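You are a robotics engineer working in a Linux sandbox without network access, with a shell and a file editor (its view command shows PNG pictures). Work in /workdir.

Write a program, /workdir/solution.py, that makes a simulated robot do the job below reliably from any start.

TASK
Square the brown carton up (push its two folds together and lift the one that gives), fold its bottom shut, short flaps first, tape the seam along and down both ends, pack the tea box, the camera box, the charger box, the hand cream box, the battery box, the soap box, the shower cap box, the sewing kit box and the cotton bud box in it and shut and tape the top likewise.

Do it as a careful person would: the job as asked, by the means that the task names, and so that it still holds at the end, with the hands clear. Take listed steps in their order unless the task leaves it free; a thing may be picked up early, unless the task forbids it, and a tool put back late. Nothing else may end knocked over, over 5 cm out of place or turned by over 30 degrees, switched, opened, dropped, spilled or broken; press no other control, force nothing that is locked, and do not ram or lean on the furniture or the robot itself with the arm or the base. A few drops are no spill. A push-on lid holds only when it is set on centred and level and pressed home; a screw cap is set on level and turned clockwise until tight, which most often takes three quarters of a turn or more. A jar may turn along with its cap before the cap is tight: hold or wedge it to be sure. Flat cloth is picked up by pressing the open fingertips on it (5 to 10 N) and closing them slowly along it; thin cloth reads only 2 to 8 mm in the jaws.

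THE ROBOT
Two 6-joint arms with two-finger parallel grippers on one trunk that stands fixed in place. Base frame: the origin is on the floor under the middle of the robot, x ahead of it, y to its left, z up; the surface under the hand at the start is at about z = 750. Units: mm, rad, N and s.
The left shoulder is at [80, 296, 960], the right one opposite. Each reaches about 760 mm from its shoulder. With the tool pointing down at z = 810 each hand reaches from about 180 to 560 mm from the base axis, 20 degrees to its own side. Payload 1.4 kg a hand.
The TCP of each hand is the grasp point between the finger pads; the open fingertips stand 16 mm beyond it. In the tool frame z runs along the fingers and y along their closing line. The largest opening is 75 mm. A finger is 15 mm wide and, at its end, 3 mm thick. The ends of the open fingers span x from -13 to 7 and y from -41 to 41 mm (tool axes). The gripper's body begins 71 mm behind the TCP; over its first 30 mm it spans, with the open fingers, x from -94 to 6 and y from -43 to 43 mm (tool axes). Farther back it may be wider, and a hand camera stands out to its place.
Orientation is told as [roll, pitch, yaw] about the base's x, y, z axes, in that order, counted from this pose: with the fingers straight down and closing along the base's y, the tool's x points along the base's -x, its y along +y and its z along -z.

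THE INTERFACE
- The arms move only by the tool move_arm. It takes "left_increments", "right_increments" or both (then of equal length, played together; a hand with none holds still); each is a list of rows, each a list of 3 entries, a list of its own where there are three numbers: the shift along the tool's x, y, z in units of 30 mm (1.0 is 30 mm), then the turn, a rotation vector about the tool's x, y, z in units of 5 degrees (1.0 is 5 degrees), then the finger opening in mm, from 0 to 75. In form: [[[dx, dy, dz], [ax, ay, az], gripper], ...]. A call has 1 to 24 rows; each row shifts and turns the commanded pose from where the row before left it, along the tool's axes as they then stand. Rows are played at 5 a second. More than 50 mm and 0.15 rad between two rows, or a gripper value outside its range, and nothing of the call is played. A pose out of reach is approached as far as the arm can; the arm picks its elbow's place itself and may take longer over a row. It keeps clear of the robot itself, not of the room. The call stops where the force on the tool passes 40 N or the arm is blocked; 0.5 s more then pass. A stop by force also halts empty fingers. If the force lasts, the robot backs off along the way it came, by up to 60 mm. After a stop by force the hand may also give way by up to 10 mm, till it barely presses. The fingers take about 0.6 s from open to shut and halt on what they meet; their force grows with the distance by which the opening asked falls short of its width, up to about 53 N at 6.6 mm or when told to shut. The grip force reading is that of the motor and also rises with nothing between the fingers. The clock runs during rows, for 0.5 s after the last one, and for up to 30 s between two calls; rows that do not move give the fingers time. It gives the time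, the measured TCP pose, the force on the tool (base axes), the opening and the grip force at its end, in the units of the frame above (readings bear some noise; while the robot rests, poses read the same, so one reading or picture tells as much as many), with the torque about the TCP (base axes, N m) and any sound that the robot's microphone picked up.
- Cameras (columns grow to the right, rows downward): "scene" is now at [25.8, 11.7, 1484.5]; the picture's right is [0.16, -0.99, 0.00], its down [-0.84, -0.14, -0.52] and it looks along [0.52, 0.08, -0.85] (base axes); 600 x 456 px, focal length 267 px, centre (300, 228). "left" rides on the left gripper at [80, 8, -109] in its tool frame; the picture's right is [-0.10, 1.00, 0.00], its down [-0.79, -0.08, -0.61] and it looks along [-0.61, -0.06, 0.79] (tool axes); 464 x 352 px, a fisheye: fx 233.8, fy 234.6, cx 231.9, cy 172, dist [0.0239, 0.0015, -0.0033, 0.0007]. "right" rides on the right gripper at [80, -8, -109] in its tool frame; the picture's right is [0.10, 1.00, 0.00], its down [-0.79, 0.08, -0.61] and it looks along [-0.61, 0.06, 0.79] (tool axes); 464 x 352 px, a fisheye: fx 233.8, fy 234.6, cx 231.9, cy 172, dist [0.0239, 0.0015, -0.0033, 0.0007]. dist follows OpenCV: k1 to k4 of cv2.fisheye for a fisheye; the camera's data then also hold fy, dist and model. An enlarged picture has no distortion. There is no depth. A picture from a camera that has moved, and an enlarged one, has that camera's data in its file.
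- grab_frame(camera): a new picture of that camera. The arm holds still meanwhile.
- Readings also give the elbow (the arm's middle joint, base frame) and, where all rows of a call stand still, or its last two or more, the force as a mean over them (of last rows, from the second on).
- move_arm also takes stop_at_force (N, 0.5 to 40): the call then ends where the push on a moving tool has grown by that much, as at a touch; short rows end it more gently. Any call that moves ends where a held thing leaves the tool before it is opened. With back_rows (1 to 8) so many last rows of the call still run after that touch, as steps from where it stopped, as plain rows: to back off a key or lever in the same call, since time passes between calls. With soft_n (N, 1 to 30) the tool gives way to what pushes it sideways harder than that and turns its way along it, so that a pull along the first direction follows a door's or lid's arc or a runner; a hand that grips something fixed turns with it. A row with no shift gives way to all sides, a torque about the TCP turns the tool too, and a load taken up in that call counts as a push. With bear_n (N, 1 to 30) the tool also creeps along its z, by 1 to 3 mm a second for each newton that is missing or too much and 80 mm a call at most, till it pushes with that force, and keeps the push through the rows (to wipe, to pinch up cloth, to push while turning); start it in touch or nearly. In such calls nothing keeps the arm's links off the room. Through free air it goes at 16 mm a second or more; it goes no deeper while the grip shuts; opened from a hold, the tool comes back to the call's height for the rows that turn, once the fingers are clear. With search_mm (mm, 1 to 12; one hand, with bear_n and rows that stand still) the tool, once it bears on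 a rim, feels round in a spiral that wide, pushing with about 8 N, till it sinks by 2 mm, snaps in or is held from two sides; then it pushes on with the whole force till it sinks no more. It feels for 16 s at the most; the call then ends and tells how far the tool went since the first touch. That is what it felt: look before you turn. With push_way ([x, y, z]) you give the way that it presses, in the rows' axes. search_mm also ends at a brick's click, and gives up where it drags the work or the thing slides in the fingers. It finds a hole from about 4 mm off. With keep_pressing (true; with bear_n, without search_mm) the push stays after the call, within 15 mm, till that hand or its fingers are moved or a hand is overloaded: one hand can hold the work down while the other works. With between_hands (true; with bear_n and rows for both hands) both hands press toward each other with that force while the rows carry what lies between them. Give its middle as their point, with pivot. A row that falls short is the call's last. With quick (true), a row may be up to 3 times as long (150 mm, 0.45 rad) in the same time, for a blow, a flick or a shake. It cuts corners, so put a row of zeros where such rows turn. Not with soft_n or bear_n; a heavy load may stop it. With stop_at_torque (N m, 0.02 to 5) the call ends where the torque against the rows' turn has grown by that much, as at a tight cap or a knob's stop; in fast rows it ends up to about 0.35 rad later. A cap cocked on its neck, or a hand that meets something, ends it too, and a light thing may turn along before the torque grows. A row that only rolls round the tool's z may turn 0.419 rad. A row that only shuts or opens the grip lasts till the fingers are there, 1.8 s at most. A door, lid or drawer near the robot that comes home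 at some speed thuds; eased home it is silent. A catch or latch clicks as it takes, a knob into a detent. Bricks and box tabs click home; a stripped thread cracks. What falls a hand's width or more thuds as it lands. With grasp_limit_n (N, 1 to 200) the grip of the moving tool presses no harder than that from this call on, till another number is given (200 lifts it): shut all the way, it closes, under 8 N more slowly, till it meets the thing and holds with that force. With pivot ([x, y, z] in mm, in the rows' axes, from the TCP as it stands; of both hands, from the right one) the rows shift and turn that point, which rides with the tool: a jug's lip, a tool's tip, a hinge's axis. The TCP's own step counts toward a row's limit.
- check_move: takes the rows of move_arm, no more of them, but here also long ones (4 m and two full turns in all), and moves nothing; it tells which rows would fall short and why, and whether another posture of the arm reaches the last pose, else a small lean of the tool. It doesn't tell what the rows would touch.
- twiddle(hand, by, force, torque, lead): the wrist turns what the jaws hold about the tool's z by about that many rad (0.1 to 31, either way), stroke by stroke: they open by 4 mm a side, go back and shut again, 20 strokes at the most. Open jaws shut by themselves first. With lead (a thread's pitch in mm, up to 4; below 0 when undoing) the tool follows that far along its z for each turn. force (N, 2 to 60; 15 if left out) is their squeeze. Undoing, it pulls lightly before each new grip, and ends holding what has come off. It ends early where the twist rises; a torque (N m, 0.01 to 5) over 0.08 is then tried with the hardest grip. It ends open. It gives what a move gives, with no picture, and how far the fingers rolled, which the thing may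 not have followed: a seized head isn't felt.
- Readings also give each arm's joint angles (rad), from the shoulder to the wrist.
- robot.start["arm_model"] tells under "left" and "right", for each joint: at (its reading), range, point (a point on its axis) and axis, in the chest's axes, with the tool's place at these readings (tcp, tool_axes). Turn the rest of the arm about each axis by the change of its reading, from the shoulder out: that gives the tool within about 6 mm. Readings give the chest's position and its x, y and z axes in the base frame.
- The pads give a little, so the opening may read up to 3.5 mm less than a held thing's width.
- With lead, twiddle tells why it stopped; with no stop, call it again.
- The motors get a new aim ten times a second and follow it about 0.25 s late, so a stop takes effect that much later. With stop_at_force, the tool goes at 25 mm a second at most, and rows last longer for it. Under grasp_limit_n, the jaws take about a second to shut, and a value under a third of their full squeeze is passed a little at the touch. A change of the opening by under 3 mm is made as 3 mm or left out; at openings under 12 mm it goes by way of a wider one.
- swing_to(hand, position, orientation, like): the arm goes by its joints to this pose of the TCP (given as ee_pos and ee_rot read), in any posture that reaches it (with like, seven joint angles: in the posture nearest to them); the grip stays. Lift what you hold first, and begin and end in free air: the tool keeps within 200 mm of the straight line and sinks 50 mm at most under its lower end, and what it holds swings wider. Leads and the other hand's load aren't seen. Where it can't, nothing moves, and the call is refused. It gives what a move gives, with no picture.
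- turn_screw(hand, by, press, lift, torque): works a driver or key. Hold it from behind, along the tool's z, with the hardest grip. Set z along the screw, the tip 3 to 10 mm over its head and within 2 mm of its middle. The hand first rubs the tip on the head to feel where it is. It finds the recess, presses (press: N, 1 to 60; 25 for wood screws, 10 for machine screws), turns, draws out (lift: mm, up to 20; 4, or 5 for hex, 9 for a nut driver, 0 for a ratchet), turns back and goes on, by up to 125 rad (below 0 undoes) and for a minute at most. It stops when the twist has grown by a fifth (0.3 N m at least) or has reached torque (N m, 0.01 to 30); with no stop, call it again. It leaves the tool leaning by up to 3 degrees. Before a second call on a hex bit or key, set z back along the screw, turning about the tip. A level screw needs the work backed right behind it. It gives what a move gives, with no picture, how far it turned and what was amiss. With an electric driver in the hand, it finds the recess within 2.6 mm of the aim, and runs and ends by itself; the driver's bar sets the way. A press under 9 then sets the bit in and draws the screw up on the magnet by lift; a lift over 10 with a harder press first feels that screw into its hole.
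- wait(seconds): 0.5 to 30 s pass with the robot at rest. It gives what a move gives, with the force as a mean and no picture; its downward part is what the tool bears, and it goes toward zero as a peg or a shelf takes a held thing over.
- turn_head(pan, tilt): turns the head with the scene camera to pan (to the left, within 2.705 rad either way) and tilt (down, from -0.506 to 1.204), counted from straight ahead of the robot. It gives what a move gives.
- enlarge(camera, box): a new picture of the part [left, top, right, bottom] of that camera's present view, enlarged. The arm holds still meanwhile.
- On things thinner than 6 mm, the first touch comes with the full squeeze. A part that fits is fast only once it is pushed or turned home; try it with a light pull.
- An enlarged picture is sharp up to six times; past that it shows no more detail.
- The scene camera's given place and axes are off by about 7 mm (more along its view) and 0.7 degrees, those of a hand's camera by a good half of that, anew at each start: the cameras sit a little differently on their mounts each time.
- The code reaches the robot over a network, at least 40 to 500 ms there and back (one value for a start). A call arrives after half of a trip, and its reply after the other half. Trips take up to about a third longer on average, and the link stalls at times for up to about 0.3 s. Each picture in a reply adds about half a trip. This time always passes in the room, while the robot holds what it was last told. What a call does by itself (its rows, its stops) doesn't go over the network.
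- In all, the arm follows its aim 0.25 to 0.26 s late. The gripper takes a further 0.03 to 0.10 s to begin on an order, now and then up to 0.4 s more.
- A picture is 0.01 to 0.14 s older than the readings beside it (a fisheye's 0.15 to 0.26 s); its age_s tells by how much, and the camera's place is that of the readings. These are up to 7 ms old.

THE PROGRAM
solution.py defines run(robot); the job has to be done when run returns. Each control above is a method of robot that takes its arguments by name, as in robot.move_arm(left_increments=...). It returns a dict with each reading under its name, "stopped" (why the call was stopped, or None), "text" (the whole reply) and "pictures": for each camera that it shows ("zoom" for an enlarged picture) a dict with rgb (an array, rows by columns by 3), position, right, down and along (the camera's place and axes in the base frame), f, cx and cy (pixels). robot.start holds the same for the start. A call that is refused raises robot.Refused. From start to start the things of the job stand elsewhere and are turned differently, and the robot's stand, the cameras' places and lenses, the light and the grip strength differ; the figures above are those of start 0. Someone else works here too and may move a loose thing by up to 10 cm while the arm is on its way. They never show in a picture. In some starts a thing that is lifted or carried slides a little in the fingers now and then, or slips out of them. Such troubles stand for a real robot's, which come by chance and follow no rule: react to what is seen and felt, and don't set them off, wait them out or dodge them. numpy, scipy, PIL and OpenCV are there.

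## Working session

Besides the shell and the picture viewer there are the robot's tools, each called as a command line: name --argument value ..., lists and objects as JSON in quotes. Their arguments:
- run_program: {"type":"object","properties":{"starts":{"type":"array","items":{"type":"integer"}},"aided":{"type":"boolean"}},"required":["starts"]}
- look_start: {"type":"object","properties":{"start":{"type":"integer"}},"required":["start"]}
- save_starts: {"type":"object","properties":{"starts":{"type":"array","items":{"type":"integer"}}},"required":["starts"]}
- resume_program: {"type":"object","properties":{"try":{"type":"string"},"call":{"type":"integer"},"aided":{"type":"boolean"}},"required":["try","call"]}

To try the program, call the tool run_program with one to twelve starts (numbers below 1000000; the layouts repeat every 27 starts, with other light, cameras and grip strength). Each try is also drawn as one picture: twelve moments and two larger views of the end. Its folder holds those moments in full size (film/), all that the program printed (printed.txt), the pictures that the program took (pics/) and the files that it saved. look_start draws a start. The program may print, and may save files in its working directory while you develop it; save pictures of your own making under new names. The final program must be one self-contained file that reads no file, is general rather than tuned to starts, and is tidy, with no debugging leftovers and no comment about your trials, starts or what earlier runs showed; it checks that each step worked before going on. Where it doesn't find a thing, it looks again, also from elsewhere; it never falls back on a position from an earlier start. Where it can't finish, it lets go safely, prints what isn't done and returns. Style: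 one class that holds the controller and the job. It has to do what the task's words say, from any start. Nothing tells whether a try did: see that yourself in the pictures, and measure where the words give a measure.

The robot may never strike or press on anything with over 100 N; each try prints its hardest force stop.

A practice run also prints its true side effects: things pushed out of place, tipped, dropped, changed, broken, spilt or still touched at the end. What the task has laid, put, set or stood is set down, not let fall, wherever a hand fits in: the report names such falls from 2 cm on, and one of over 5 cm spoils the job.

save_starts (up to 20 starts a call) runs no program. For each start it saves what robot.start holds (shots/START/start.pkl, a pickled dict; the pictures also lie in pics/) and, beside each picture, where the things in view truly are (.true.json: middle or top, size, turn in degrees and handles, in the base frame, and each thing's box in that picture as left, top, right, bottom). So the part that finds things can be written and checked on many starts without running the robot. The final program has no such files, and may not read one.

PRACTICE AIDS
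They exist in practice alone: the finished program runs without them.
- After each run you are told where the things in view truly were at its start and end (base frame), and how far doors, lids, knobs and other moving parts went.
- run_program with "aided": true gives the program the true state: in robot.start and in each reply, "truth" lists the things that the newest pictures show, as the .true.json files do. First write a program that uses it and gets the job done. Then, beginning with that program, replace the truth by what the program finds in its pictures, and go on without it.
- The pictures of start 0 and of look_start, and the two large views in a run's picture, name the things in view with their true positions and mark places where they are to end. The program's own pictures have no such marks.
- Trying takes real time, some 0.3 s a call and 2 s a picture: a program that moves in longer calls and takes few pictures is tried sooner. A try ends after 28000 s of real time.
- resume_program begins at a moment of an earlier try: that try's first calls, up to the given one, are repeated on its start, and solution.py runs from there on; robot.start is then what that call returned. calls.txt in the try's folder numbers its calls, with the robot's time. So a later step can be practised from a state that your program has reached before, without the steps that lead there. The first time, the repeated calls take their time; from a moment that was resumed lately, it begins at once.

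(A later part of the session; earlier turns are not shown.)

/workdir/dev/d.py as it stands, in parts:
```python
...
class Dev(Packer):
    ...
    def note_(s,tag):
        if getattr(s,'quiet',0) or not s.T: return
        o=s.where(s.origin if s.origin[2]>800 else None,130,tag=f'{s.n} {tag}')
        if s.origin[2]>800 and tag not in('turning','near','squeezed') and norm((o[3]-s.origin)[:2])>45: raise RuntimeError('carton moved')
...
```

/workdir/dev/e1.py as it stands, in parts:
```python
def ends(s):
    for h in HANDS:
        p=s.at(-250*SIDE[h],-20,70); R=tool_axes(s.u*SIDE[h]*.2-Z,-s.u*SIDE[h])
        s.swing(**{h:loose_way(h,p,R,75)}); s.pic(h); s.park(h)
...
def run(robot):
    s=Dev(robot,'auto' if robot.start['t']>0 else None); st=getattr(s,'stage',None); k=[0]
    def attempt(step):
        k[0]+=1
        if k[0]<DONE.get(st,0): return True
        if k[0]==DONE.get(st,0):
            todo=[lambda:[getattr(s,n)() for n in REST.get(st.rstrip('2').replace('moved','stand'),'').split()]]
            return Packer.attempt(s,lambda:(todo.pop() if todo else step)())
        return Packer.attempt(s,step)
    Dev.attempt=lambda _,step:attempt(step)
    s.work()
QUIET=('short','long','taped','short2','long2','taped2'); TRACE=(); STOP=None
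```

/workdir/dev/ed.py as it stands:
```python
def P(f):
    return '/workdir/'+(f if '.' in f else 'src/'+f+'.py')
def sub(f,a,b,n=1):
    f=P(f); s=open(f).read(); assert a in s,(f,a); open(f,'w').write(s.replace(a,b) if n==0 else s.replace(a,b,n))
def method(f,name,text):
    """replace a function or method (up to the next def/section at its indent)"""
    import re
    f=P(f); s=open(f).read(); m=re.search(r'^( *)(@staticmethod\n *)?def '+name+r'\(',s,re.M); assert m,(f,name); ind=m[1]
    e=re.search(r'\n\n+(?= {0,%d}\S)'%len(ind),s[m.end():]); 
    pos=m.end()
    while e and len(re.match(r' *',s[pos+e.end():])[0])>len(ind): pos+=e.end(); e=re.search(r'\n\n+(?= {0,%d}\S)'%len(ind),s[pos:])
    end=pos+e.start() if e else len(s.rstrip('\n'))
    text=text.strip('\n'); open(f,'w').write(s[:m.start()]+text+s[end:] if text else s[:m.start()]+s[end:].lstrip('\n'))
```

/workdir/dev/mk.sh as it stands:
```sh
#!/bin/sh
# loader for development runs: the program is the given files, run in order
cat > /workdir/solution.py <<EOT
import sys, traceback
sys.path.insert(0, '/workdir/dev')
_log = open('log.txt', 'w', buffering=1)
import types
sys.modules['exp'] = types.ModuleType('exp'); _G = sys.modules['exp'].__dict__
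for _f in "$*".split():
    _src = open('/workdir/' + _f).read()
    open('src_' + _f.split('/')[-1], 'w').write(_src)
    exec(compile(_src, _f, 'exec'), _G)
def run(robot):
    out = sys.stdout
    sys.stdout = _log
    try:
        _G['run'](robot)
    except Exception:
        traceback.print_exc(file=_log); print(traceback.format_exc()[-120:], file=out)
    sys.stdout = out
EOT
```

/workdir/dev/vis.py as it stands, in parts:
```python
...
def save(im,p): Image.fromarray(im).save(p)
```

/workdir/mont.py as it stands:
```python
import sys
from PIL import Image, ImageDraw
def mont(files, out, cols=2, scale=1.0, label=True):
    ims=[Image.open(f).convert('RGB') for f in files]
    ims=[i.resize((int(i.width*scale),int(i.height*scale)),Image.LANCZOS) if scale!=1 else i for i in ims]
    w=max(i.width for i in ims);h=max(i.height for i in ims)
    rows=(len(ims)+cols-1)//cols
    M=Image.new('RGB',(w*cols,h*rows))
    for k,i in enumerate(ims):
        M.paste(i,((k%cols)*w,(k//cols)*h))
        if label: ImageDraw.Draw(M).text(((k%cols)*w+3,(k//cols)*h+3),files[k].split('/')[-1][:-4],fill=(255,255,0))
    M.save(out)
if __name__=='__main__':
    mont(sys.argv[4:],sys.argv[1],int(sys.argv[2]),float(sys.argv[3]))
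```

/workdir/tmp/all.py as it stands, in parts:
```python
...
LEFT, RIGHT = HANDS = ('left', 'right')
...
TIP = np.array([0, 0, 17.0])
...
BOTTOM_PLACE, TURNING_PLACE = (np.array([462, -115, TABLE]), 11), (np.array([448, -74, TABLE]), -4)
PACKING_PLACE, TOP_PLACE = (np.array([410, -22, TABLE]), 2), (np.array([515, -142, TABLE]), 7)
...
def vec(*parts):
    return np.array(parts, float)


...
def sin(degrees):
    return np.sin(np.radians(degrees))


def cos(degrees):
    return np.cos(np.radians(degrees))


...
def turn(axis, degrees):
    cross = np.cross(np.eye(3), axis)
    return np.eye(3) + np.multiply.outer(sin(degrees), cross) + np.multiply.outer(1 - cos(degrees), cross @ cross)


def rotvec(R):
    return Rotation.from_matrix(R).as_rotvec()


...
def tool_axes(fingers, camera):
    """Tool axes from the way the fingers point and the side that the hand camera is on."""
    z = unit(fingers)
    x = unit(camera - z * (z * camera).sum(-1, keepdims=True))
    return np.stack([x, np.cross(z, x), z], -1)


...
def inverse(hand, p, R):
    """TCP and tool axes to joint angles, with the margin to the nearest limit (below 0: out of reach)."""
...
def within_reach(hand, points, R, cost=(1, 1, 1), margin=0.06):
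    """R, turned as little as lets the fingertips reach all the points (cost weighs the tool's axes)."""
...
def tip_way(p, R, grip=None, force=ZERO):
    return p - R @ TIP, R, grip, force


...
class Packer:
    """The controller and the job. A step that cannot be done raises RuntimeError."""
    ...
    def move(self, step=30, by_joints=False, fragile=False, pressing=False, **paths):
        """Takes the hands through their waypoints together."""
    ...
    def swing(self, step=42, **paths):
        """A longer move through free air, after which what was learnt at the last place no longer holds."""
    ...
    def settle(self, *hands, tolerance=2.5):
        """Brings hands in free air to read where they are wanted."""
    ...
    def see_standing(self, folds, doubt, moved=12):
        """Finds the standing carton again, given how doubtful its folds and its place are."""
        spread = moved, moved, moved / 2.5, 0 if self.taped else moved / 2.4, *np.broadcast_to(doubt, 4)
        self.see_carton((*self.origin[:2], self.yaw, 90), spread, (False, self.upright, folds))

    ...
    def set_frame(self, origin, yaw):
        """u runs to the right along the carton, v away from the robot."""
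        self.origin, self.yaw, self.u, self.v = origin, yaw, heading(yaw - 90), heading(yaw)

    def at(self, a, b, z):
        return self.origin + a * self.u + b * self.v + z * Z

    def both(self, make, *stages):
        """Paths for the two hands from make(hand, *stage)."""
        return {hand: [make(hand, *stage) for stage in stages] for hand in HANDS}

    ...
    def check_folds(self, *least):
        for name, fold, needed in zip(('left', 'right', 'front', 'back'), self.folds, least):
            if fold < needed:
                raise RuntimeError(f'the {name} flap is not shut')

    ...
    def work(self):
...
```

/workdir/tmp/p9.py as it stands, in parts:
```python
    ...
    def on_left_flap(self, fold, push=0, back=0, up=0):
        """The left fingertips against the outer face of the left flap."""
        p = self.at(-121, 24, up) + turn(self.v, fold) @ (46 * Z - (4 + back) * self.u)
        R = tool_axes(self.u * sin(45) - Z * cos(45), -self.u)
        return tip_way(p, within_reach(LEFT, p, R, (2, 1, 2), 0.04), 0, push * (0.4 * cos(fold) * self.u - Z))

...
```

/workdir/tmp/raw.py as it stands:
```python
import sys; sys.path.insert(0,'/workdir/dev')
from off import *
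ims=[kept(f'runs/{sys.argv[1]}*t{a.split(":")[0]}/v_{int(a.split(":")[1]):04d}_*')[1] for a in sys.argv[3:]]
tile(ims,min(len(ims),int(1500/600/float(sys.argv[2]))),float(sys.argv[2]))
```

```bash
cd /workdir && cat > tmp/p11.py <<'EOF'
import sys; sys.path.insert(0,'dev')
from ed import *
method('d_job','fold_short_flaps','''    def on_left_flap(self, a, z, push=0):
        """The left fingertips over the left short flap."""
        p, R = self.at(a, 24, z), tool_axes(self.u * sin(40) - Z * cos(40), self.u)
        return tip_way(p, within_reach(LEFT, p, R, (2, 1, 2), 0.04), 0, -push * Z)

    def fold_short_flaps(self):
        """The right hand pulls the left flap down for the left hand to hold, then folds the right one and stays on both."""
        bar, press, start = self.bar, self.on_left_flap, min(self.folds[0], 20)
        if self.folds[0] < 42:
            arc = [(84 * sin(fold) - 145, 84 * cos(fold) - 2) for fold in (start, 32, 50, 68, 80, 95)]
            self.swing(right=bar(arc[0][0], 150, 30))
            self.settle(RIGHT, tolerance=4)
            self.move(15, right=[bar(*point, 28, push) for point, push in zip(arc, (0, 4, 3, 3, 3, 5))])
            self.note_('pulled')
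            self.move(right=[bar(-60, 40, 28), bar(-55, 125, 33)])
        self.swing(left=press(-110, 130), right=bar(10, 130))
        self.move(left=press(-82, 75), right=bar(10, 100))
        self.settle(*HANDS, tolerance=4)
        self.move(15, left=[press(-78, 20, 2), press(-74, -2, 6)])
        self.note_('left')
        self.move(15, right=[bar(-10, 55, push=3), bar(-38, 22, push=3), bar(-56, 10, push=3), bar(-58, -2, 43, 5.5)])
        self.note_('right')
        self.move(left=[press(-80, 30), press(-170, 90)])
        self.see_standing((88, 88, 0, 0), 4, 16)
        self.check_folds(60, -90, -20, -20)
''')
EOF
python3 tmp/p11.py; grep -n "^def tool_axes" -A8 src/a_head.py; grep -n "^def within_reach" -A22 src/a_head.py;  grep -n "^def tip_way" -A5 src/a_head.py; cat src/*.py > tmp/all.py
cat > tmp/t.py <<'EOF'
exec(open('tmp/all.py').read())
np.set_printoptions(precision=2,suppress=True)
for (c,yaw),h in ((BOTTOM_PLACE,932.6),(TOP_PLACE,848.6)):
    s=Packer.__new__(Packer); s.set_frame(vec(c[0],c[1],h),yaw)
    for sg in 1,-1:
      for a,z in (-110,130),(-82,75),(-74,-2),(-170,90):
        p, R = s.at(a, 24, z), tool_axes(s.u * sin(40) - Z * cos(40), sg*s.u)
        Q=within_reach(LEFT, p, R, (2, 1, 2), 0.04); w=tip_way(p,Q); q,m=inverse(LEFT,*w[:2])
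        print(sg,a,z,np.degrees(rotvec(R.T@Q)).round(),q,round(float(m),2), 'x up',R[2,0].round(2))
print(s.bar(0,0)[1][2,0])
EOF
python3 tmp/t.py
```

```text
113:def tool_axes(fingers, camera):
114-    """Tool axes from the way the fingers point and the side that the hand camera is on."""
115-    z = unit(fingers)
116-    x = unit(camera - z * (z * camera).sum(-1, keepdims=True))
117-    return np.stack([x, np.cross(z, x), z], -1)
118-
119-
120-def arm_base(hand):
121-    return vec(60.2, 300 * SIDE[hand], 960.1)
171:def within_reach(hand, points, R, cost=(1, 1, 1), margin=0.06):
172-    """R, turned as little as lets the fingertips reach all the points (cost weighs the tool's axes)."""
173-    points = np.reshape(points, (-1, 1, 3))
174-    if inverse(hand, points[:, 0] - R @ TIP, np.broadcast_to(R, (len(points), 3, 3)))[1].min() >= margin:
175-        return R
176-    options = R @ LEAN_AXES
177-    room = inverse(hand, points - options @ TIP, options[None])[1].min(0)
178-    return options[np.argmin(norm(LEANS * cost) + 2000 * np.maximum(margin - room, 0))]
179-
180-
181-def grid(*axes):
182-    """Every combination of the values, one row each."""
183-    return np.stack(np.meshgrid(*axes, indexing='ij'), -1).reshape(-1, len(axes)).astype(float)
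184-
185-
186-def hand_parts(opening):
187-    """Points on the outside of a hand in its tool frame: the two fingers, the body with the wrist, the camera."""
188-    depth, share = grid((0, 12, 24, 38, 52, 68), (0, 0.5, 1)).T
189-    finger = np.c_[6 - (11 + 1.35 * depth) * share, opening / 2 + 3 + depth * (0.33 - 0.18 * share), 17 - depth]
190-    body = np.r_[grid((-97, -45, 6), (-43, 0, 43), (-60,)), grid((-125, -68, -12, 45), (-45, 45), (-150, -215))]
191-    return finger, finger * (1, -1, 1), body, grid((72, 104), (-22, 22), (-134, -102))
192-
193-
210:def tip_way(p, R, grip=None, force=ZERO):
211-    return p - R @ TIP, R, grip, force
212-
213-
214-def loose_way(hand, p, R, grip=None):
215-    """A waypoint in free air: the tool may lean about its fingertips to get there."""
1 -110 130 [-6. -0. 12.] [0.36 0.58 0.96 1.29 0.94 1.97] 0.08 x up 0.64
1 -82 75 [-12.   0.  12.] [0.4  0.74 0.92 1.26 0.9  1.95] 0.11 x up 0.64
1 -74 -2 [-12.   0.  12.] [0.41 0.76 1.19 0.96 0.9  1.97] 0.09 x up 0.64
1 -170 90 [ 0. -0.  6.] [0.25 0.32 1.51 0.96 0.95 2.02] 0.04 x up 0.64
-1 -110 130 [-0. -6. -0.] [ 0.49  0.58  0.81  1.17  0.98 -0.71] 0.21 x up -0.64
-1 -82 75 [0. 0. 0.] [ 0.56  0.69  0.81  1.12  1.08 -0.69] 0.21 x up -0.64
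-1 -74 -2 [0. 0. 0.] [ 0.57  0.66  1.18  0.78  1.09 -0.67] 0.56 x up -0.64
-1 -170 90 [0. 0. 0.] [ 0.4   0.44  1.13  1.13  1.01 -0.85] 0.41 x up -0.64
1 -110 130 [-6. -0.  6.] [0.36 0.97 0.64 1.28 0.91 2.  ] 0.06 x up 0.64
1 -82 75 [-6.  0. 12.] [0.41 1.05 0.71 1.1  0.93 1.95] 0.11 x up 0.64
1 -74 -2 [-12.   0.   6.] [0.41 1.29 0.55 1.13 0.88 1.99] 0.06 x up 0.64
1 -170 90 [-6.  0. -0.] [0.25 0.8  1.1  1.07 0.89 1.97] 0.09 x up 0.64
-1 -110 130 [-0. -6. -0.] [ 0.47  0.94  0.52  1.16  0.93 -0.8 ] 0.05 x up -0.64
-1 -82 75 [-0. -6. -0.] [ 0.51  0.95  0.73  0.91  0.95 -0.76] 0.16 x up -0.64
-1 -74 -2 [0. 0. 0.] [ 0.55  1.08  0.75  0.83  1.04 -0.77] 0.17 x up -0.64
-1 -170 90 [0. 0. 0.] [ 0.4   0.78  0.92  1.05  0.98 -0.93] 0.29 x up -0.64
0.660659369824002
```

```bash
cd /workdir && python3 - <<'EOF'
import sys; sys.path.insert(0,'dev')
from ed import *
sub('d_job','tool_axes(self.u * sin(40) - Z * cos(40), self.u)','tool_axes(self.u * sin(50) - Z * cos(50), -self.u)')
EOF
cat src/*.py > tmp/all.py; cat > lt.sh <<'EOF'
#!/bin/sh
# compact split trace of the last run
d=$(ls -dt runs/*/ | head -1); awk '/^   mid/{sub(/ phi[0-9]+ r-?[0-9]+/,""); gsub(/ [lrfB]b(90|89)/,""); printf "%s\n",$0; next} /^[0-9]+ move/{sub(/move /,""); sub(/ o0$/,""); printf "%s",$0; next} {print}' $d/log.txt | tail -${1:-30} | cut -c1-170
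EOF
chmod +x lt.sh
```

```text
(no output)
```

resume_program --try "135_start1018" --call 586 --aided true

```text
start 1018: the program ran to its end; ended at 1048 s after 77 calls; force stops 0; side effects: post carton left top is still touched; post carton right top is still touched; picture: runs/148_start1018/film.png
truly, at the start (base frame, mm): tea box middle [424.0, 325.0, 773.0], turned 48.0 degrees; brown carton inside top [382.0, -64.0, 838.0], turned -102.0 degrees; camera box middle [494.0, 185.0, 772.0], turned 45.0 degrees; charger box middle [689.0, 220.0, 767.0], turned 2.0 degrees; hand cream box middle [286.0, 196.0, 768.0], turned -35.0 degrees; battery box middle [604.0, -171.0, 764.0], turned -89.0 degrees; soap box middle [407.0, 166.0, 762.0], turned -72.0 degrees; shower cap box middle [610.0, 88.0, 762.0], turned -48.0 degrees; sewing kit box middle [330.0, 377.0, 760.0], turned -116.0 degrees; cotton bud box middle [625.0, -44.0, 761.0], turned 80.0 degrees; brown carton left bottom flap middle [345.0, -20.0, 759.0], turned to 0.0 degrees (shut 90.0, open 0.0); brown carton back bottom flap middle [299.0, -220.0, 762.0], turned to 0.0 degrees (shut 90.0, open 0.0); brown carton front bottom flap middle [334.0, -54.0, 752.0], turned to 0.0 degrees (shut 90.0, open 0.0); brown carton left wall middle [433.0, -39.0, 759.0], turned to 2.0 degrees (shut 90.0, open 0.0); brown carton back wall middle [391.0, -240.0, 762.0], turned to 178.0 degrees (shut 90.0, open 0.0); brown carton left top flap middle [521.0, -58.0, 759.0], turned to 0.0 degrees (shut 90.0, open 0.0)
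truly, at the end (base frame, mm): brown carton middle [607.0, -124.0, 802.0], turned -83.0 degrees; tea box middle [543.0, -79.0, 780.0], turned -80.0 degrees; brown carton inside top [521.0, -135.0, 758.0], turned -83.0 degrees; camera box middle [558.0, -161.0, 779.0], turned -81.0 degrees; charger box middle [487.0, -170.0, 773.0], turned -79.0 degrees; battery box middle [541.0, -85.0, 817.0], turned 98.0 degrees; soap box middle [478.0, -101.0, 805.0], turned -81.0 degrees; shower cap box middle [559.0, -165.0, 814.0], turned -79.0 degrees; cotton bud box middle [488.0, -178.0, 821.0], turned -81.0 degrees; brown carton left top flap middle [513.0, -60.0, 851.0], turned to 88.0 degrees (shut 90.0, open 0.0); brown carton front top flap middle [608.0, -124.0, 896.0], turned to -0.9 degrees (shut 90.0, open 0.0); brown carton back top flap middle [432.0, -153.0, 896.0], turned to -4.9 degrees (shut 90.0, open 0.0); brown carton right top flap middle [530.0, -217.0, 842.0], turned to 100.1 degrees (shut 90.0, open 0.0); brown carton left wall middle [506.0, -17.0, 802.0], turned to 87.8 degrees (shut 90.0, open 0.0); brown carton back wall middle [436.0, -152.0, 802.0], turned to 92.2 degrees (shut 90.0, open 0.0); brown carton left bottom flap middle [513.0, -60.0, 755.0], turned to 89.7 degrees (shut 90.0, open 0.0)
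truly, parts that move: brown carton left bottom flap turns from 90 (shut) to 0 (open) degrees: 0 at the start, 0 to 89.7 on the way, 89.7 at the end; brown carton back bottom flap turns from 90 (shut) to 0 (open) degrees: 0 at the start, 0 to 90 on the way, 89.9 at the end; brown carton front bottom flap turns from 90 (shut) to 0 (open) degrees: 0 at the start, 0 to 90 on the way, 89.9 at the end; brown carton left wall turns from 90 (shut) to 0 (open) degrees: 2 at the start, 2 to 87.8 on the way, 87.8 at the end; brown carton back wall turns from 90 (shut) to 0 (open) degrees: 178 at the start, 92.2 to 178 on the way, 92.2 at the end; brown carton left top flap turns from 90 (shut) to 0 (open) degrees: 0 at the start, 0 to 101.1 on the way, 88 at the end; brown carton right top flap turns from 90 (shut) to 0 (open) degrees: -1.9 at the start, -2 to 100.2 on the way, 100.1 at the end; brown carton right wall turns from 90 (shut) to 0 (open) degrees: 87.8 at the start, 87.8 to 87.8 on the way, 87.8 at the end
```

```bash
cd /workdir && ./lt.sh
```

```text
595 carton 514 -136 8 90 3 6 -4 -1 S q=0.87 err=[-9.  0.] 1.4 sh-2 Bb90 Bt-5 rb90 rt6
602 carton 512 -140 10 90 8 8 5 -2 S q=0.85 err=[-10.  -2.] 2.7 sh-2 Bb90 Bt-5 rb90 rt6
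603 R -132,-5,151 e1,1,1 F0,-6,-3   mid=522,-137,802 y7 sh88 Bt-5 lt7 rt6
606 R -131,-4,81 e2,2,0 F0,4,2   mid=522,-137,802 y7 sh88 Bt-5 lt7
609 R -98,-7,65 e2,-1,-4 F-1,3,3   mid=522,-137,802 y7 sh88 Bt-5 lt29
612 R -80,-7,52 e1,-1,0 F-1,0,5   mid=522,-137,802 y7 sh88 Bt-5 lt44
615 R -63,-9,29 e4,-3,-1 F1,-6,5   mid=522,-137,802 y7 sh88 Bt-5 lt63
618 R -62,-7,15 e0,-1,2 F-1,-1,5   mid=522,-137,802 y7 sh88 Bt-5 lt73
621 R -60,-9,-14 e2,-3,-5 F-1,1,4   mid=522,-137,802 y7 sh88 Bt-5 lt97
624 R -60,-6,40 e0,0,0 F1,6,-1   mid=522,-137,802 y7 sh88 Bt-5 lt57 rt6
627 R -55,-7,123 e0,-1,-2 F-1,-5,-2   mid=522,-137,802 y7 sh88 Bt-5 lt49 rt6
630 L -113,27,129 e-3,3,-1 F-4,-6,-1 o0 R 11,-6,131 e1,0,1 F-2,-3,-1   mid=522,-137,802 y7 sh88 Bt-5 lt49 rt6
633 L -85,26,74 e-3,2,-1 F-2,-2,1 o0 R 13,-6,100 e3,0,0 F0,1,2   mid=522,-137,802 y7 sh88 Bt-5 lt49 rt6
636 L -83,25,73 e-1,1,-2 F-6,-10,-3   mid=522,-137,802 y7 sh88 Bt-5 lt49 rt6
639 L -78,25,23 e0,1,3 F0,-1,4   mid=522,-137,802 y7 sh88 Bt-5 lt70 rt6
642 L -71,27,0 e3,3,2 F2,3,7   mid=522,-137,802 y7 sh88 Bt-5 lt101 rt6
645 R -13,-4,63 e-3,2,8 F0,3,6   mid=522,-137,802 y7 sh88 Bt-5 lt101 rt40
648 R -37,-4,26 e1,2,4 F1,2,7   mid=522,-137,802 y7 sh88 Bt-5 lt101 rt73
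651 R -43,-1,7 e13,5,-3 F3,-1,7   mid=522,-137,802 y7 sh88 Bt-5 lt101 rt92
654 R -43,0,-4 e15,6,-2 F4,2,12   mid=522,-137,802 y7 sh88 Bt-5 lt101 rt100
657 L -80,22,24 e0,-2,-6 F6,8,0   mid=522,-137,802 y7 sh88 Bt-5 lt88 rt100
660 L -170,26,86 e0,2,-4 F2,5,0   mid=522,-137,802 y7 sh88 Bt-5 lt88 rt100
663 carton 514 -141 9 90 89 88 -1 -2 S q=0.92 err=[-9. -3.] 2.0 sh-2 Bt-5 lb90 lt88 rt100
```

```bash
cd /workdir && python3 - <<'EOF'
import sys; sys.path.insert(0,'dev')
from ed import *
sub('d_job','bar(-38, 22, push=3), bar(-56, 10, push=3), bar(-58, -2, 43, 5.5)','bar(-46, 31, push=3), bar(-68, 20, push=3), bar(-64, -2, 43, 5.5)')
sub('d_job','press(-74, -2, 6)','press(-76, 0, 5)')
EOF
cat src/*.py > tmp/all.py
```

```text
(no output)
```

resume_program --try "135_start1023" --call 143 --aided true

```text
start 1023: the program ran to its end; ended at 273 s after 59 calls; force stops 0; side effects: post carton left bottom is still touched; post carton right bottom is still touched; picture: runs/149_start1023/film.png
truly, at the start (base frame, mm): tea box middle [413.0, 332.0, 773.0], turned 5.0 degrees; brown carton inside top [393.0, 41.0, 838.0], turned -93.0 degrees; camera box middle [359.0, 435.0, 772.0], turned 169.0 degrees; charger box middle [443.0, 225.0, 767.0], turned -83.0 degrees; hand cream box middle [557.0, 316.0, 768.0], turned -51.0 degrees; battery box middle [664.0, 123.0, 764.0], turned 40.0 degrees; soap box middle [354.0, 220.0, 762.0], turned -152.0 degrees; shower cap box middle [543.0, 217.0, 762.0], turned -125.0 degrees; sewing kit box middle [630.0, 225.0, 760.0], turned -39.0 degrees; cotton bud box middle [670.0, 32.0, 761.0], turned 120.0 degrees; blue tape gun middle [508.0, -330.0, 779.0], turned 20.0 degrees; brown carton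 right bottom flap middle [339.0, -161.0, 755.0], turned to -0.0 degrees (shut 90.0, open 0.0); brown carton back bottom flap middle [336.0, -126.0, 762.0], turned to 0.0 degrees (shut 90.0, open 0.0); brown carton left bottom flap middle [350.0, 79.0, 759.0], turned to 0.0 degrees (shut 90.0, open 0.0); brown carton back wall middle [430.0, -130.0, 762.0], turned to 178.0 degrees (shut 90.0, open 0.0); brown carton left wall middle [440.0, 74.0, 759.0], turned to 2.0 degrees (shut 90.0, open 0.0)
truly, at the end (base frame, mm): brown carton middle [390.0, -128.0, 886.0], turned -77.0 degrees; tea box middle [413.0, 332.0, 773.0], turned 5.0 degrees; brown carton inside top [474.0, -108.0, 931.0], turned -77.0 degrees; camera box middle [359.0, 435.0, 772.0], turned 169.0 degrees; charger box middle [443.0, 225.0, 767.0], turned -83.0 degrees; hand cream box middle [557.0, 316.0, 768.0], turned -51.0 degrees; battery box middle [497.0, 460.0, 764.0], turned -20.0 degrees; soap box middle [354.0, 220.0, 762.0], turned -152.0 degrees; shower cap box middle [543.0, 217.0, 762.0], turned -125.0 degrees; sewing kit box middle [630.0, 225.0, 760.0], turned -39.0 degrees; cotton bud box middle [417.0, 525.0, 761.0], turned -146.0 degrees; brown carton left bottom flap middle [455.0, -34.0, 925.0], turned to 101.4 degrees (shut 90.0, open 0.0); brown carton left wall middle [447.0, 8.0, 886.0], turned to 87.7 degrees (shut 90.0, open 0.0); brown carton front bottom flap middle [389.0, -128.0, 980.0], turned to -1.5 degrees (shut 90.0, open 0.0); brown carton back bottom flap middle [560.0, -94.0, 980.0], turned to -0.0 degrees (shut 90.0, open 0.0); brown carton back wall middle [560.0, -94.0, 886.0], turned to 92.3 degrees (shut 90.0, open 0.0)
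truly, parts that move: brown carton right bottom flap turns from 90 (shut) to 0 (open) degrees: -0 at the start, -0 to 75.4 on the way, 75.4 at the end; brown carton back bottom flap turns from 90 (shut) to 0 (open) degrees: 0 at the start, 0 to 0 on the way, -0 at the end; brown carton left bottom flap turns from 90 (shut) to 0 (open) degrees: 0 at the start, 0 to 107.7 on the way, 101.4 at the end; brown carton back wall turns from 90 (shut) to 0 (open) degrees: 178 at the start, 92.3 to 178 on the way, 92.3 at the end; brown carton left wall turns from 90 (shut) to 0 (open) degrees: 2 at the start, 2 to 87.8 on the way, 87.7 at the end; brown carton front bottom flap turns from 90 (shut) to 0 (open) degrees: -1.5 at the start, -3.2 to -1.5 on the way, -1.5 at the end; brown carton right wall turns from 90 (shut) to 0 (open) degrees: 84.9 at the start, 84.9 to 84.9 on the way, 84.9 at the end
```

```bash
cd /workdir && ./lt.sh
```

```text
145 R -117,-6,150 e0,0,0 F1,-9,-6   mid=478,-123,886 y16 sh85 lb21 rb22
148 R -118,-6,74 e-1,0,-3 F1,6,2   mid=478,-123,886 y16 sh85 lb21
151 R -100,-8,65 e0,-2,-5 F-1,1,2   mid=480,-126,886 y16 sh84 lb31
154 R -84,-9,54 e-4,-3,2 F1,1,7   mid=481,-126,886 y15 sh84 lb44
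157 R -71,-8,38 e-4,-2,8 F0,-1,7   mid=482,-125,886 y15 sh85 fb-3 lb58
160 R -66,-6,18 e-4,0,5 F-1,0,6   mid=481,-124,886 y14 sh87 lb72
163 R -65,-8,-11 e-3,-2,-1 F-2,1,6   mid=480,-125,886 y14 sh88 lb99
166 R -63,-9,41 e-3,-3,1 F-1,-1,-3   mid=479,-129,886 y14 sh87 lb58
169 R -56,-8,124 e-1,-2,-1 F-3,-8,-5   mid=479,-129,886 y14 sh87 lb51 rb22
172 L -107,25,131 e3,1,1 F3,4,3 o0 R 9,-10,125 e-1,-4,-5 F-5,-6,-3   mid=479,-129,886 y14 sh87 lb51 rb22
175 L -81,23,75 e1,-1,0 F0,0,1 o0 R 9,-8,100 e-1,-2,0 F-3,-8,-4   mid=479,-129,886 y14 sh87 lb51 rb22
178 L -77,23,23 e1,-1,3 F1,2,5   mid=480,-129,886 y14 sh87 lb73 rb22
181 L -73,25,2 e3,1,2 F0,-1,6   mid=480,-129,886 y14 sh88 lb105 rb22
184 R -14,-6,59 e-4,0,4 F3,7,8   mid=480,-129,886 y14 sh88 lb105 rb48
187 R -37,-3,25 e9,3,-6 F6,7,5   mid=480,-129,886 y14 sh88 lb105 rb75
190 R -59,-3,13 e9,3,-7 F4,6,5   mid=475,-110,886 y13 sh88 lb107
193 R -56,-5,-16 e8,1,-14 F1,4,6   mid=474,-111,886 y13 sh88 lb108
196 L -82,25,24 e-2,1,-6 F5,4,-1   mid=474,-111,886 y13 sh88 lb101
199 L -171,25,86 e-1,1,-4 F1,3,2   mid=474,-111,886 y13 sh88 lb101
202 carton 471 -115 13 88 88 88 1 -2 S q=0.83 err=[-3. -4.] -0.1 sh0 lb101
```

```bash
cd /workdir && ls runs/149_start1023/pics/*.png | tail -16 | tr '\n' ' '; cd runs/149_start1023/pics; python3 /workdir/mont.py /workdir/tmp/a.png 3 0.7 $(ls *zoom.png | tail -7 | head -6)
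```

```text
runs/149_start1023/pics/214_right.png runs/149_start1023/pics/216_zoom.png runs/149_start1023/pics/217_right.png runs/149_start1023/pics/219_zoom.png runs/149_start1023/pics/220_right.png runs/149_start1023/pics/222_zoom.png runs/149_start1023/pics/223_right.png runs/149_start1023/pics/226_zoom.png runs/149_start1023/pics/227_right.png runs/149_start1023/pics/229_zoom.png runs/149_start1023/pics/230_right.png runs/149_start1023/pics/232_zoom.png runs/149_start1023/pics/233_right.png runs/149_start1023/pics/235_zoom.png runs/149_start1023/pics/236_right.png runs/149_start1023/pics/237_zoom.png 
```

View /workdir/tmp/a.png

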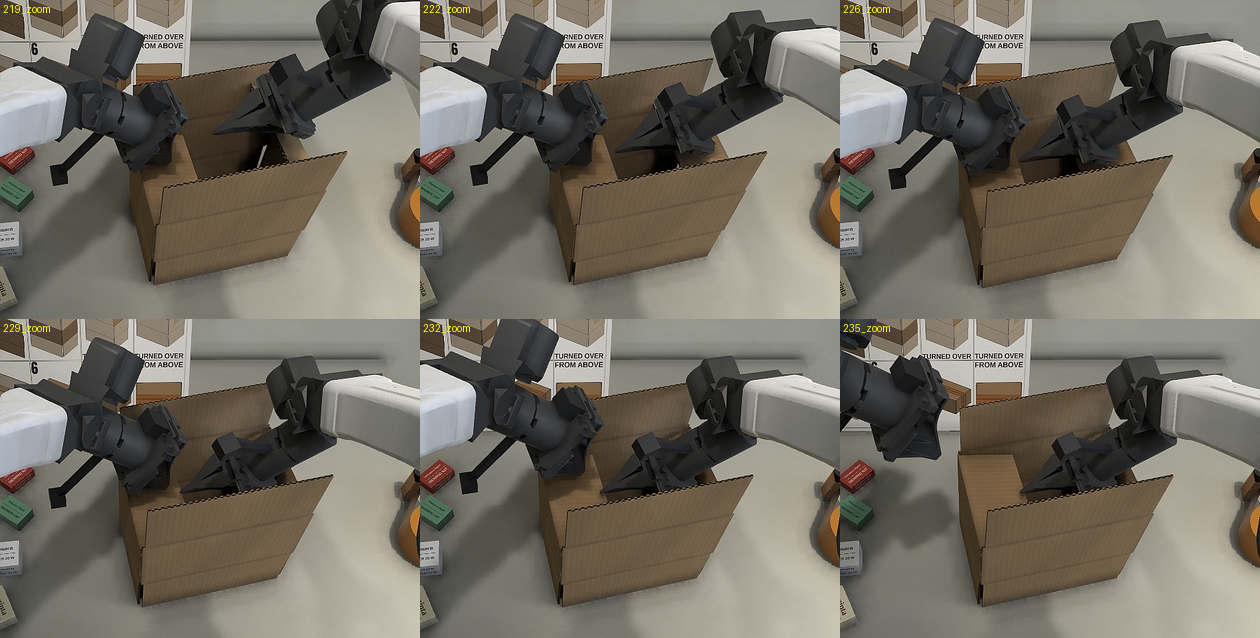

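```bash
cd /workdir && cat > tmp/t.py <<'EOF'
exec(open('tmp/all.py').read())
np.set_printoptions(precision=2,suppress=True)
for (c,yaw),h in ((BOTTOM_PLACE,932.6),((vec(476,-127,0),15),932.6),(TOP_PLACE,848.6)):
    s=Packer.__new__(Packer); s.set_frame(vec(c[0],c[1],h),yaw); A=np.c_[s.u,s.v,Z]
    for a,z,l in (-10,55,44),(-58,10,44),(-66,42,33):
        p,R=s.bar(a,z,l)[:2]; R0=turn(s.u, 18) @ tool_axes(-s.u * sin(l) - Z * cos(l), -s.u)
        print(a,z,np.degrees(rotvec(R0.T@R)).round(),inverse(RIGHT,p,R)[0],*[((R@(vec(*k)-TIP))@A).round() for k in((-94,43,-71),(-94,0,-71),(-94,-43,-71),(-60,43,-71),(-60,-43,-71))])
print(TIP)
EOF
python3 tmp/t.py; grep -n "^def forward" -A22 src/a_head.py; python3 tmp/raw.py 2>&1 | tail -1; python3 -c "
from PIL import Image
a=[Image.open(f'runs/149_start1023/pics/{n}_zoom.png').crop((260,60,520,280)).resize((650,550),Image.LANCZOS) for n in (219,222)]
o=Image.new('RGB',(1300,550)); o.paste(a[0],(0,0)); o.paste(a[1],(650,0)); o=o.point(lambda v:int(255*(v/255)**.6)); o.save('tmp/a.png')"
```

```text
-10 55 [0. 0. 0.] [0.08 0.43 1.55 0.95 0.77 1.42] [129.  42.  11.] [129.   1.  -2.] [129. -40. -15.] [104.  34.  34.] [104. -48.   7.]
-58 10 [0. 0. 0.] [0.2  0.44 1.73 0.64 0.81 1.58] [129.  42.  11.] [129.   1.  -2.] [129. -40. -15.] [104.  34.  34.] [104. -48.   7.]
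-66 42 [0. 0. 0.] [0.28 0.35 1.63 0.8  1.02 1.67] [127.  34.  35.] [127.  -7.  22.] [127. -48.   8.] [98. 28. 52.] [ 98. -54.  26.]
-10 55 [0. 0. 0.] [0.05 0.56 1.35 1.13 0.76 1.27] [129.  42.  11.] [129.   1.  -2.] [129. -40. -15.] [104.  34.  34.] [104. -48.   7.]
-58 10 [0. 0. 0.] [0.16 0.54 1.58 0.81 0.78 1.43] [129.  42.  11.] [129.   1.  -2.] [129. -40. -15.] [104.  34.  34.] [104. -48.   7.]
-66 42 [0. 0. 0.] [0.23 0.42 1.51 0.91 0.99 1.54] [127.  34.  35.] [127.  -7.  22.] [127. -48.   8.] [98. 28. 52.] [ 98. -54.  26.]
-10 55 [0. 0. 0.] [0.01 0.68 1.51 0.74 0.77 1.42] [129.  42.  11.] [129.   1.  -2.] [129. -40. -15.] [104.  34.  34.] [104. -48.   7.]
-58 10 [0. 0. 0.] [0.12 0.73 1.63 0.46 0.8  1.57] [129.  42.  11.] [129.   1.  -2.] [129. -40. -15.] [104.  34.  34.] [104. -48.   7.]
-66 42 [0. 0. 0.] [0.19 0.59 1.61 0.58 1.02 1.65] [127.  34.  35.] [127.  -7.  22.] [127. -48.   8.] [98. 28. 52.] [ 98. -54.  26.]
[ 0.  0. 17.]
124:def forward(hand, q):
125-    """Joint angles to TCP and tool axes."""
126-    q = np.moveaxis(np.asarray(q, float), -1, 0)
127-    side = SIDE[hand]
128-    swing, fore, pitch = -side * q[0], q[1] + q[2] - CRANK, q[1] + q[2] + q[3] - np.pi / 2
129-    out = 20 + UPPER * np.sin(q[1]) + FORE * np.sin(fore) + 74 * np.cos(pitch)
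130-    up = UPPER * np.cos(q[1]) + FORE * np.cos(fore) - 74 * np.sin(pitch)
131-    wrist = turn(Z, np.degrees(swing)) @ turn(Y, np.degrees(pitch)) @ turn(Z, side * (np.degrees(q[4]) - 90))
132-    R = wrist @ np.c_[-Z, Y, X] @ turn(Z, -side * np.degrees(q[5]))
133-    centre = arm_base(hand) + np.stack([out * np.cos(swing), out * np.sin(swing), up], -1)
134-    return centre + R @ WRIST, R
135-
136-
137-def inverse(hand, p, R):
138-    """TCP and tool axes to joint angles, with the margin to the nearest limit (below 0: out of reach)."""
139-    side = SIDE[hand]
140-    w = p - R @ WRIST - arm_base(hand)
141-    swing = np.arctan2(w[..., 1], w[..., 0])
142-    c, s = np.cos(swing), np.sin(swing)
143-    (xr, xt, xz), (zr, zt, zz) = [(a[..., 0] * c + a[..., 1] * s, a[..., 1] * c - a[..., 0] * s, a[..., 2])
144-                                  for a in (R[..., 0], R[..., 2])]
145-    yaw, pitch = np.arcsin(np.clip(zt, -1, 1)), np.arctan2(-zz, zr)
146-    roll = np.arctan2(xt * np.cos(yaw) - (xr * np.cos(pitch) - xz * np.sin(pitch)) * np.sin(yaw),
IndexError: list index out of range
```

View /workdir/tmp/a.png

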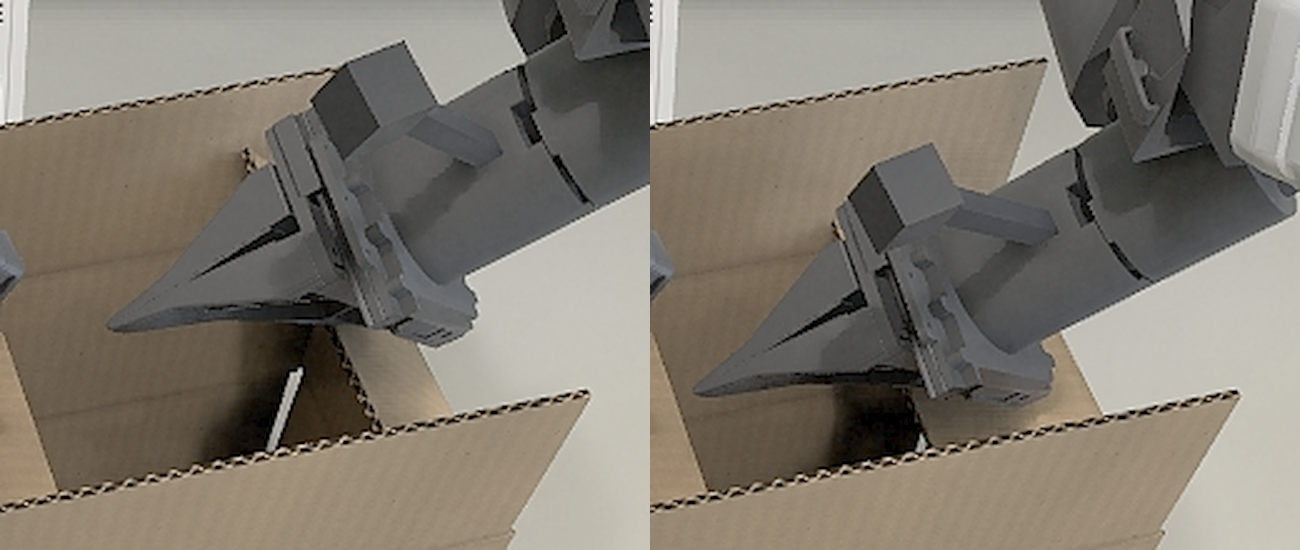

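```bash
cd /workdir && python3 -c "
from PIL import Image
a=[Image.open(f'runs/149_start1023/pics/{n}_zoom.png').crop((240,80,500,300)).resize((650,550),Image.LANCZOS) for n in (226,235)]
o=Image.new('RGB',(1300,550)); o.paste(a[0],(0,0)); o.paste(a[1],(650,0)); o=o.point(lambda v:int(255*(v/255)**.6)); o.save('tmp/a.png')"; ls runs/149_start1023/film | tail -3
```

```text
09_268s.png
10_273s.png
11_273s.png
```

View /workdir/tmp/a.png

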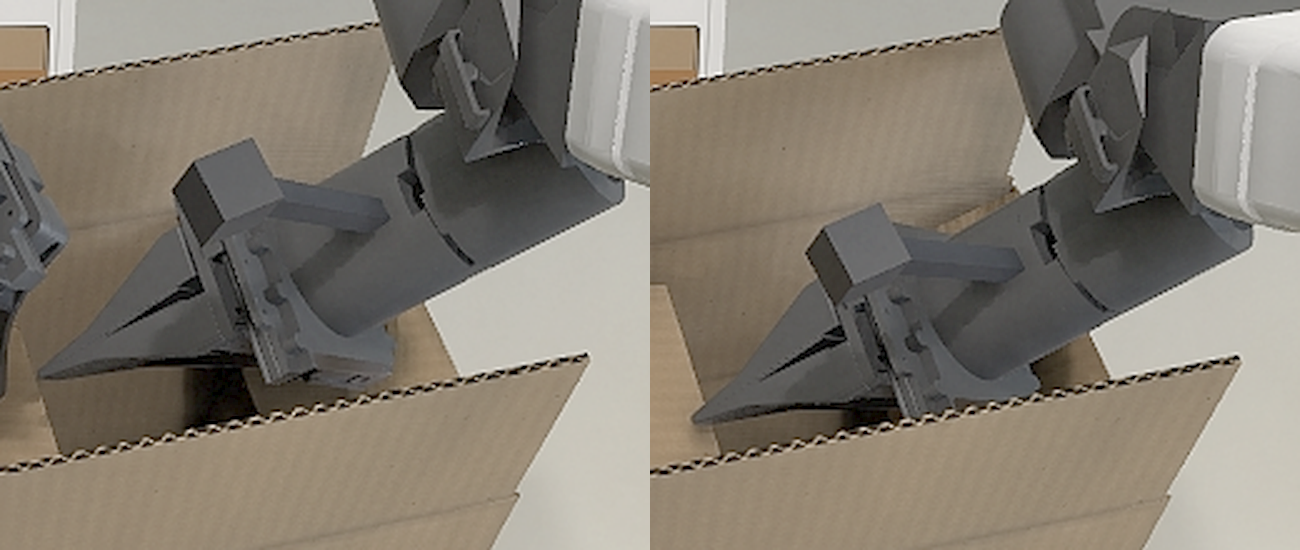

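```bash
cd /workdir && python3 - <<'EOF'
import sys; sys.path.insert(0,'dev')
from ed import *
sub('d_job','''        self.move(15, right=[bar(-10, 55, push=3), bar(-46, 31, push=3), bar(-68, 20, push=3), bar(-64, -2, 43, 5.5)])
''','''        self.move(15, right=[bar(-10, 55, 44, 3), bar(-30, 20, 44, 3), bar(-33, -2, 46, 5)])
        self.move(right=[bar(-30, 40), bar(-30, 70), bar(-52, 70)])
        self.move(15, right=[bar(-60, 25, 44, 2), bar(-62, -2, 43, 5.5)])
''')
EOF
cat src/*.py > tmp/all.py
```

```text
(no output)
```

resume_program --try "135_start1023" --call 143 --aided true

```text
start 1023: the program ran to its end; ended at 278 s after 71 calls; force stops 0; side effects: post carton left bottom is still touched; post carton right bottom is still touched; picture: runs/150_start1023/film.png
truly, at the start (base frame, mm): tea box middle [413.0, 332.0, 773.0], turned 5.0 degrees; brown carton inside top [393.0, 41.0, 838.0], turned -93.0 degrees; camera box middle [359.0, 435.0, 772.0], turned 169.0 degrees; charger box middle [443.0, 225.0, 767.0], turned -83.0 degrees; hand cream box middle [557.0, 316.0, 768.0], turned -51.0 degrees; battery box middle [664.0, 123.0, 764.0], turned 40.0 degrees; soap box middle [354.0, 220.0, 762.0], turned -152.0 degrees; shower cap box middle [543.0, 217.0, 762.0], turned -125.0 degrees; sewing kit box middle [630.0, 225.0, 760.0], turned -39.0 degrees; cotton bud box middle [670.0, 32.0, 761.0], turned 120.0 degrees; blue tape gun middle [508.0, -330.0, 779.0], turned 20.0 degrees; brown carton right bottom flap middle [339.0, -161.0, 755.0], turned to -0.0 degrees (shut 90.0, open 0.0); brown carton back bottom flap middle [336.0, -126.0, 762.0], turned to 0.0 degrees (shut 90.0, open 0.0); brown carton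 left bottom flap middle [350.0, 79.0, 759.0], turned to 0.0 degrees (shut 90.0, open 0.0); brown carton back wall middle [430.0, -130.0, 762.0], turned to 178.0 degrees (shut 90.0, open 0.0); brown carton left wall middle [440.0, 74.0, 759.0], turned to 2.0 degrees (shut 90.0, open 0.0)
truly, at the end (base frame, mm): brown carton middle [394.0, -146.0, 886.0], turned -76.0 degrees; tea box middle [413.0, 332.0, 773.0], turned 5.0 degrees; brown carton inside top [478.0, -125.0, 931.0], turned -76.0 degrees; camera box middle [359.0, 435.0, 772.0], turned 169.0 degrees; charger box middle [443.0, 225.0, 767.0], turned -83.0 degrees; hand cream box middle [557.0, 316.0, 768.0], turned -51.0 degrees; battery box middle [497.0, 460.0, 764.0], turned -20.0 degrees; soap box middle [354.0, 220.0, 762.0], turned -152.0 degrees; shower cap box middle [543.0, 217.0, 762.0], turned -125.0 degrees; sewing kit box middle [630.0, 225.0, 760.0], turned -39.0 degrees; cotton bud box middle [417.0, 525.0, 761.0], turned -146.0 degrees; brown carton left bottom flap middle [459.0, -50.0, 919.0], turned to 109.8 degrees (shut 90.0, open 0.0); brown carton left wall middle [451.0, -10.0, 886.0], turned to 87.7 degrees (shut 90.0, open 0.0); brown carton front bottom flap middle [393.0, -146.0, 980.0], turned to -1.5 degrees (shut 90.0, open 0.0); brown carton back wall middle [564.0, -111.0, 886.0], turned to 92.3 degrees (shut 90.0, open 0.0); brown carton back bottom flap middle [564.0, -111.0, 980.0], turned to -0.0 degrees (shut 90.0, open 0.0)
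truly, parts that move: brown carton right bottom flap turns from 90 (shut) to 0 (open) degrees: -0 at the start, -0 to 82.4 on the way, 68.8 at the end; brown carton back bottom flap turns from 90 (shut) to 0 (open) degrees: 0 at the start, 0 to 0 on the way, -0 at the end; brown carton left bottom flap turns from 90 (shut) to 0 (open) degrees: 0 at the start, 0 to 110 on the way, 109.8 at the end; brown carton back wall turns from 90 (shut) to 0 (open) degrees: 178 at the start, 92.3 to 178 on the way, 92.3 at the end; brown carton left wall turns from 90 (shut) to 0 (open) degrees: 2 at the start, 2 to 87.8 on the way, 87.7 at the end; brown carton front bottom flap turns from 90 (shut) to 0 (open) degrees: -1.5 at the start, -2.8 to -1.5 on the way, -1.5 at the end; brown carton right wall turns from 90 (shut) to 0 (open) degrees: 84.9 at the start, 84.9 to 84.9 on the way, 84.9 at the end
```

```bash
cd /workdir && ./lt.sh 13; cd $(ls -dt runs/*/ | head -1)/pics; python3 /workdir/mont.py /workdir/tmp/a.png 3 0.6 $(ls *zoom.png | tail -6 | sed -n '1p;2p;5p')
```

```text
178 L -77,23,23 e1,-1,3 F0,1,5   mid=479,-128,886 y14 sh87 lb74 rb22
181 L -73,25,1 e3,1,1 F3,2,6   mid=479,-128,886 y14 sh88 lb106 rb22
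184 R -14,-6,60 e-4,0,5 F1,5,7   mid=479,-128,886 y14 sh88 lb106 rb48
187 R -31,-6,21 e-1,0,1 F2,3,6   mid=479,-128,886 y14 sh88 lb106 rb82
190 R -30,-7,-8 e3,-1,-6 F1,3,7   mid=479,-128,886 y14 sh88 lb106
193 R -33,-8,36 e-3,-2,-4 F2,5,-2   mid=478,-128,886 y14 sh88 lb106 rb69
196 R -33,-9,67 e-3,-3,-3 F-2,-3,-3   mid=478,-128,886 y14 sh88 lb106
199 R -53,-7,67 e-1,-1,-3 F2,8,2   mid=478,-128,886 y14 sh88 lb106
202 R -59,-8,19 e1,-2,-6 F0,1,2   mid=478,-128,886 y14 sh88 lb106
205 R -57,-9,-22 e5,-3,-20 F0,-2,4   mid=478,-128,886 y14 sh88 lb110
208 L -81,25,23 e-1,1,-7 F1,0,-2   mid=478,-128,886 y14 sh88 lb110
211 L -172,24,88 e-2,0,-2 F3,2,2   mid=478,-128,886 y14 sh88 lb110
214 carton 476 -133 13 88 88 88 1 -1 S q=0.83 err=[-2. -4.] -0.3 sh1 lb110
```

View /workdir/tmp/a.png

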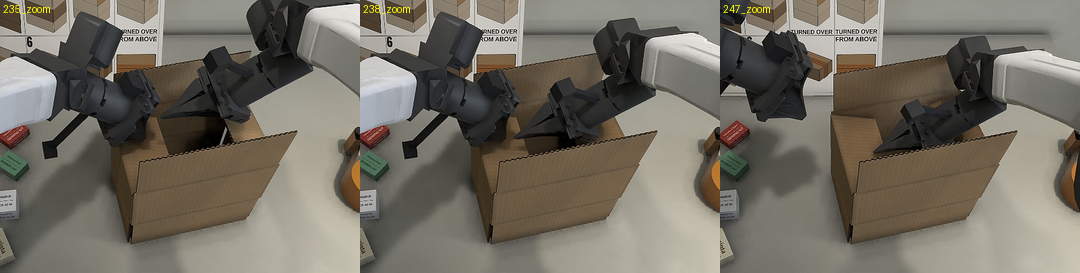

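```bash
cd /workdir && python3 - <<'EOF'
import sys; sys.path.insert(0,'dev')
from ed import *
sub('d_job','[press(-78, 20, 2), press(-76, 0, 5)]','[press(-78, 26, 2), press(-76, 8, 4.5)]')
s=open('dev/e1.py').read()
s=s.replace("    s.work()\n","    s.work()\n    if s.taped and s.stacks and 'DRY' not in globals(): ends(s)\n")
open('dev/e1.py','w').write(s)
EOF
dev/mk.sh tmp/all.py dev/d.py dev/e1.py; python3 dry.py 0 2>&1 | tail -3
```

```text
tea:l0 cam:l6 cha:l5 han:l0 han:l6   lean way_in 2067 left [ -6. -18.   0.]
bat:l0 soa:l2 soa:l6 sho:l0 sew:l0 cot:l6 The carton is packed and taped.
dry ok
```

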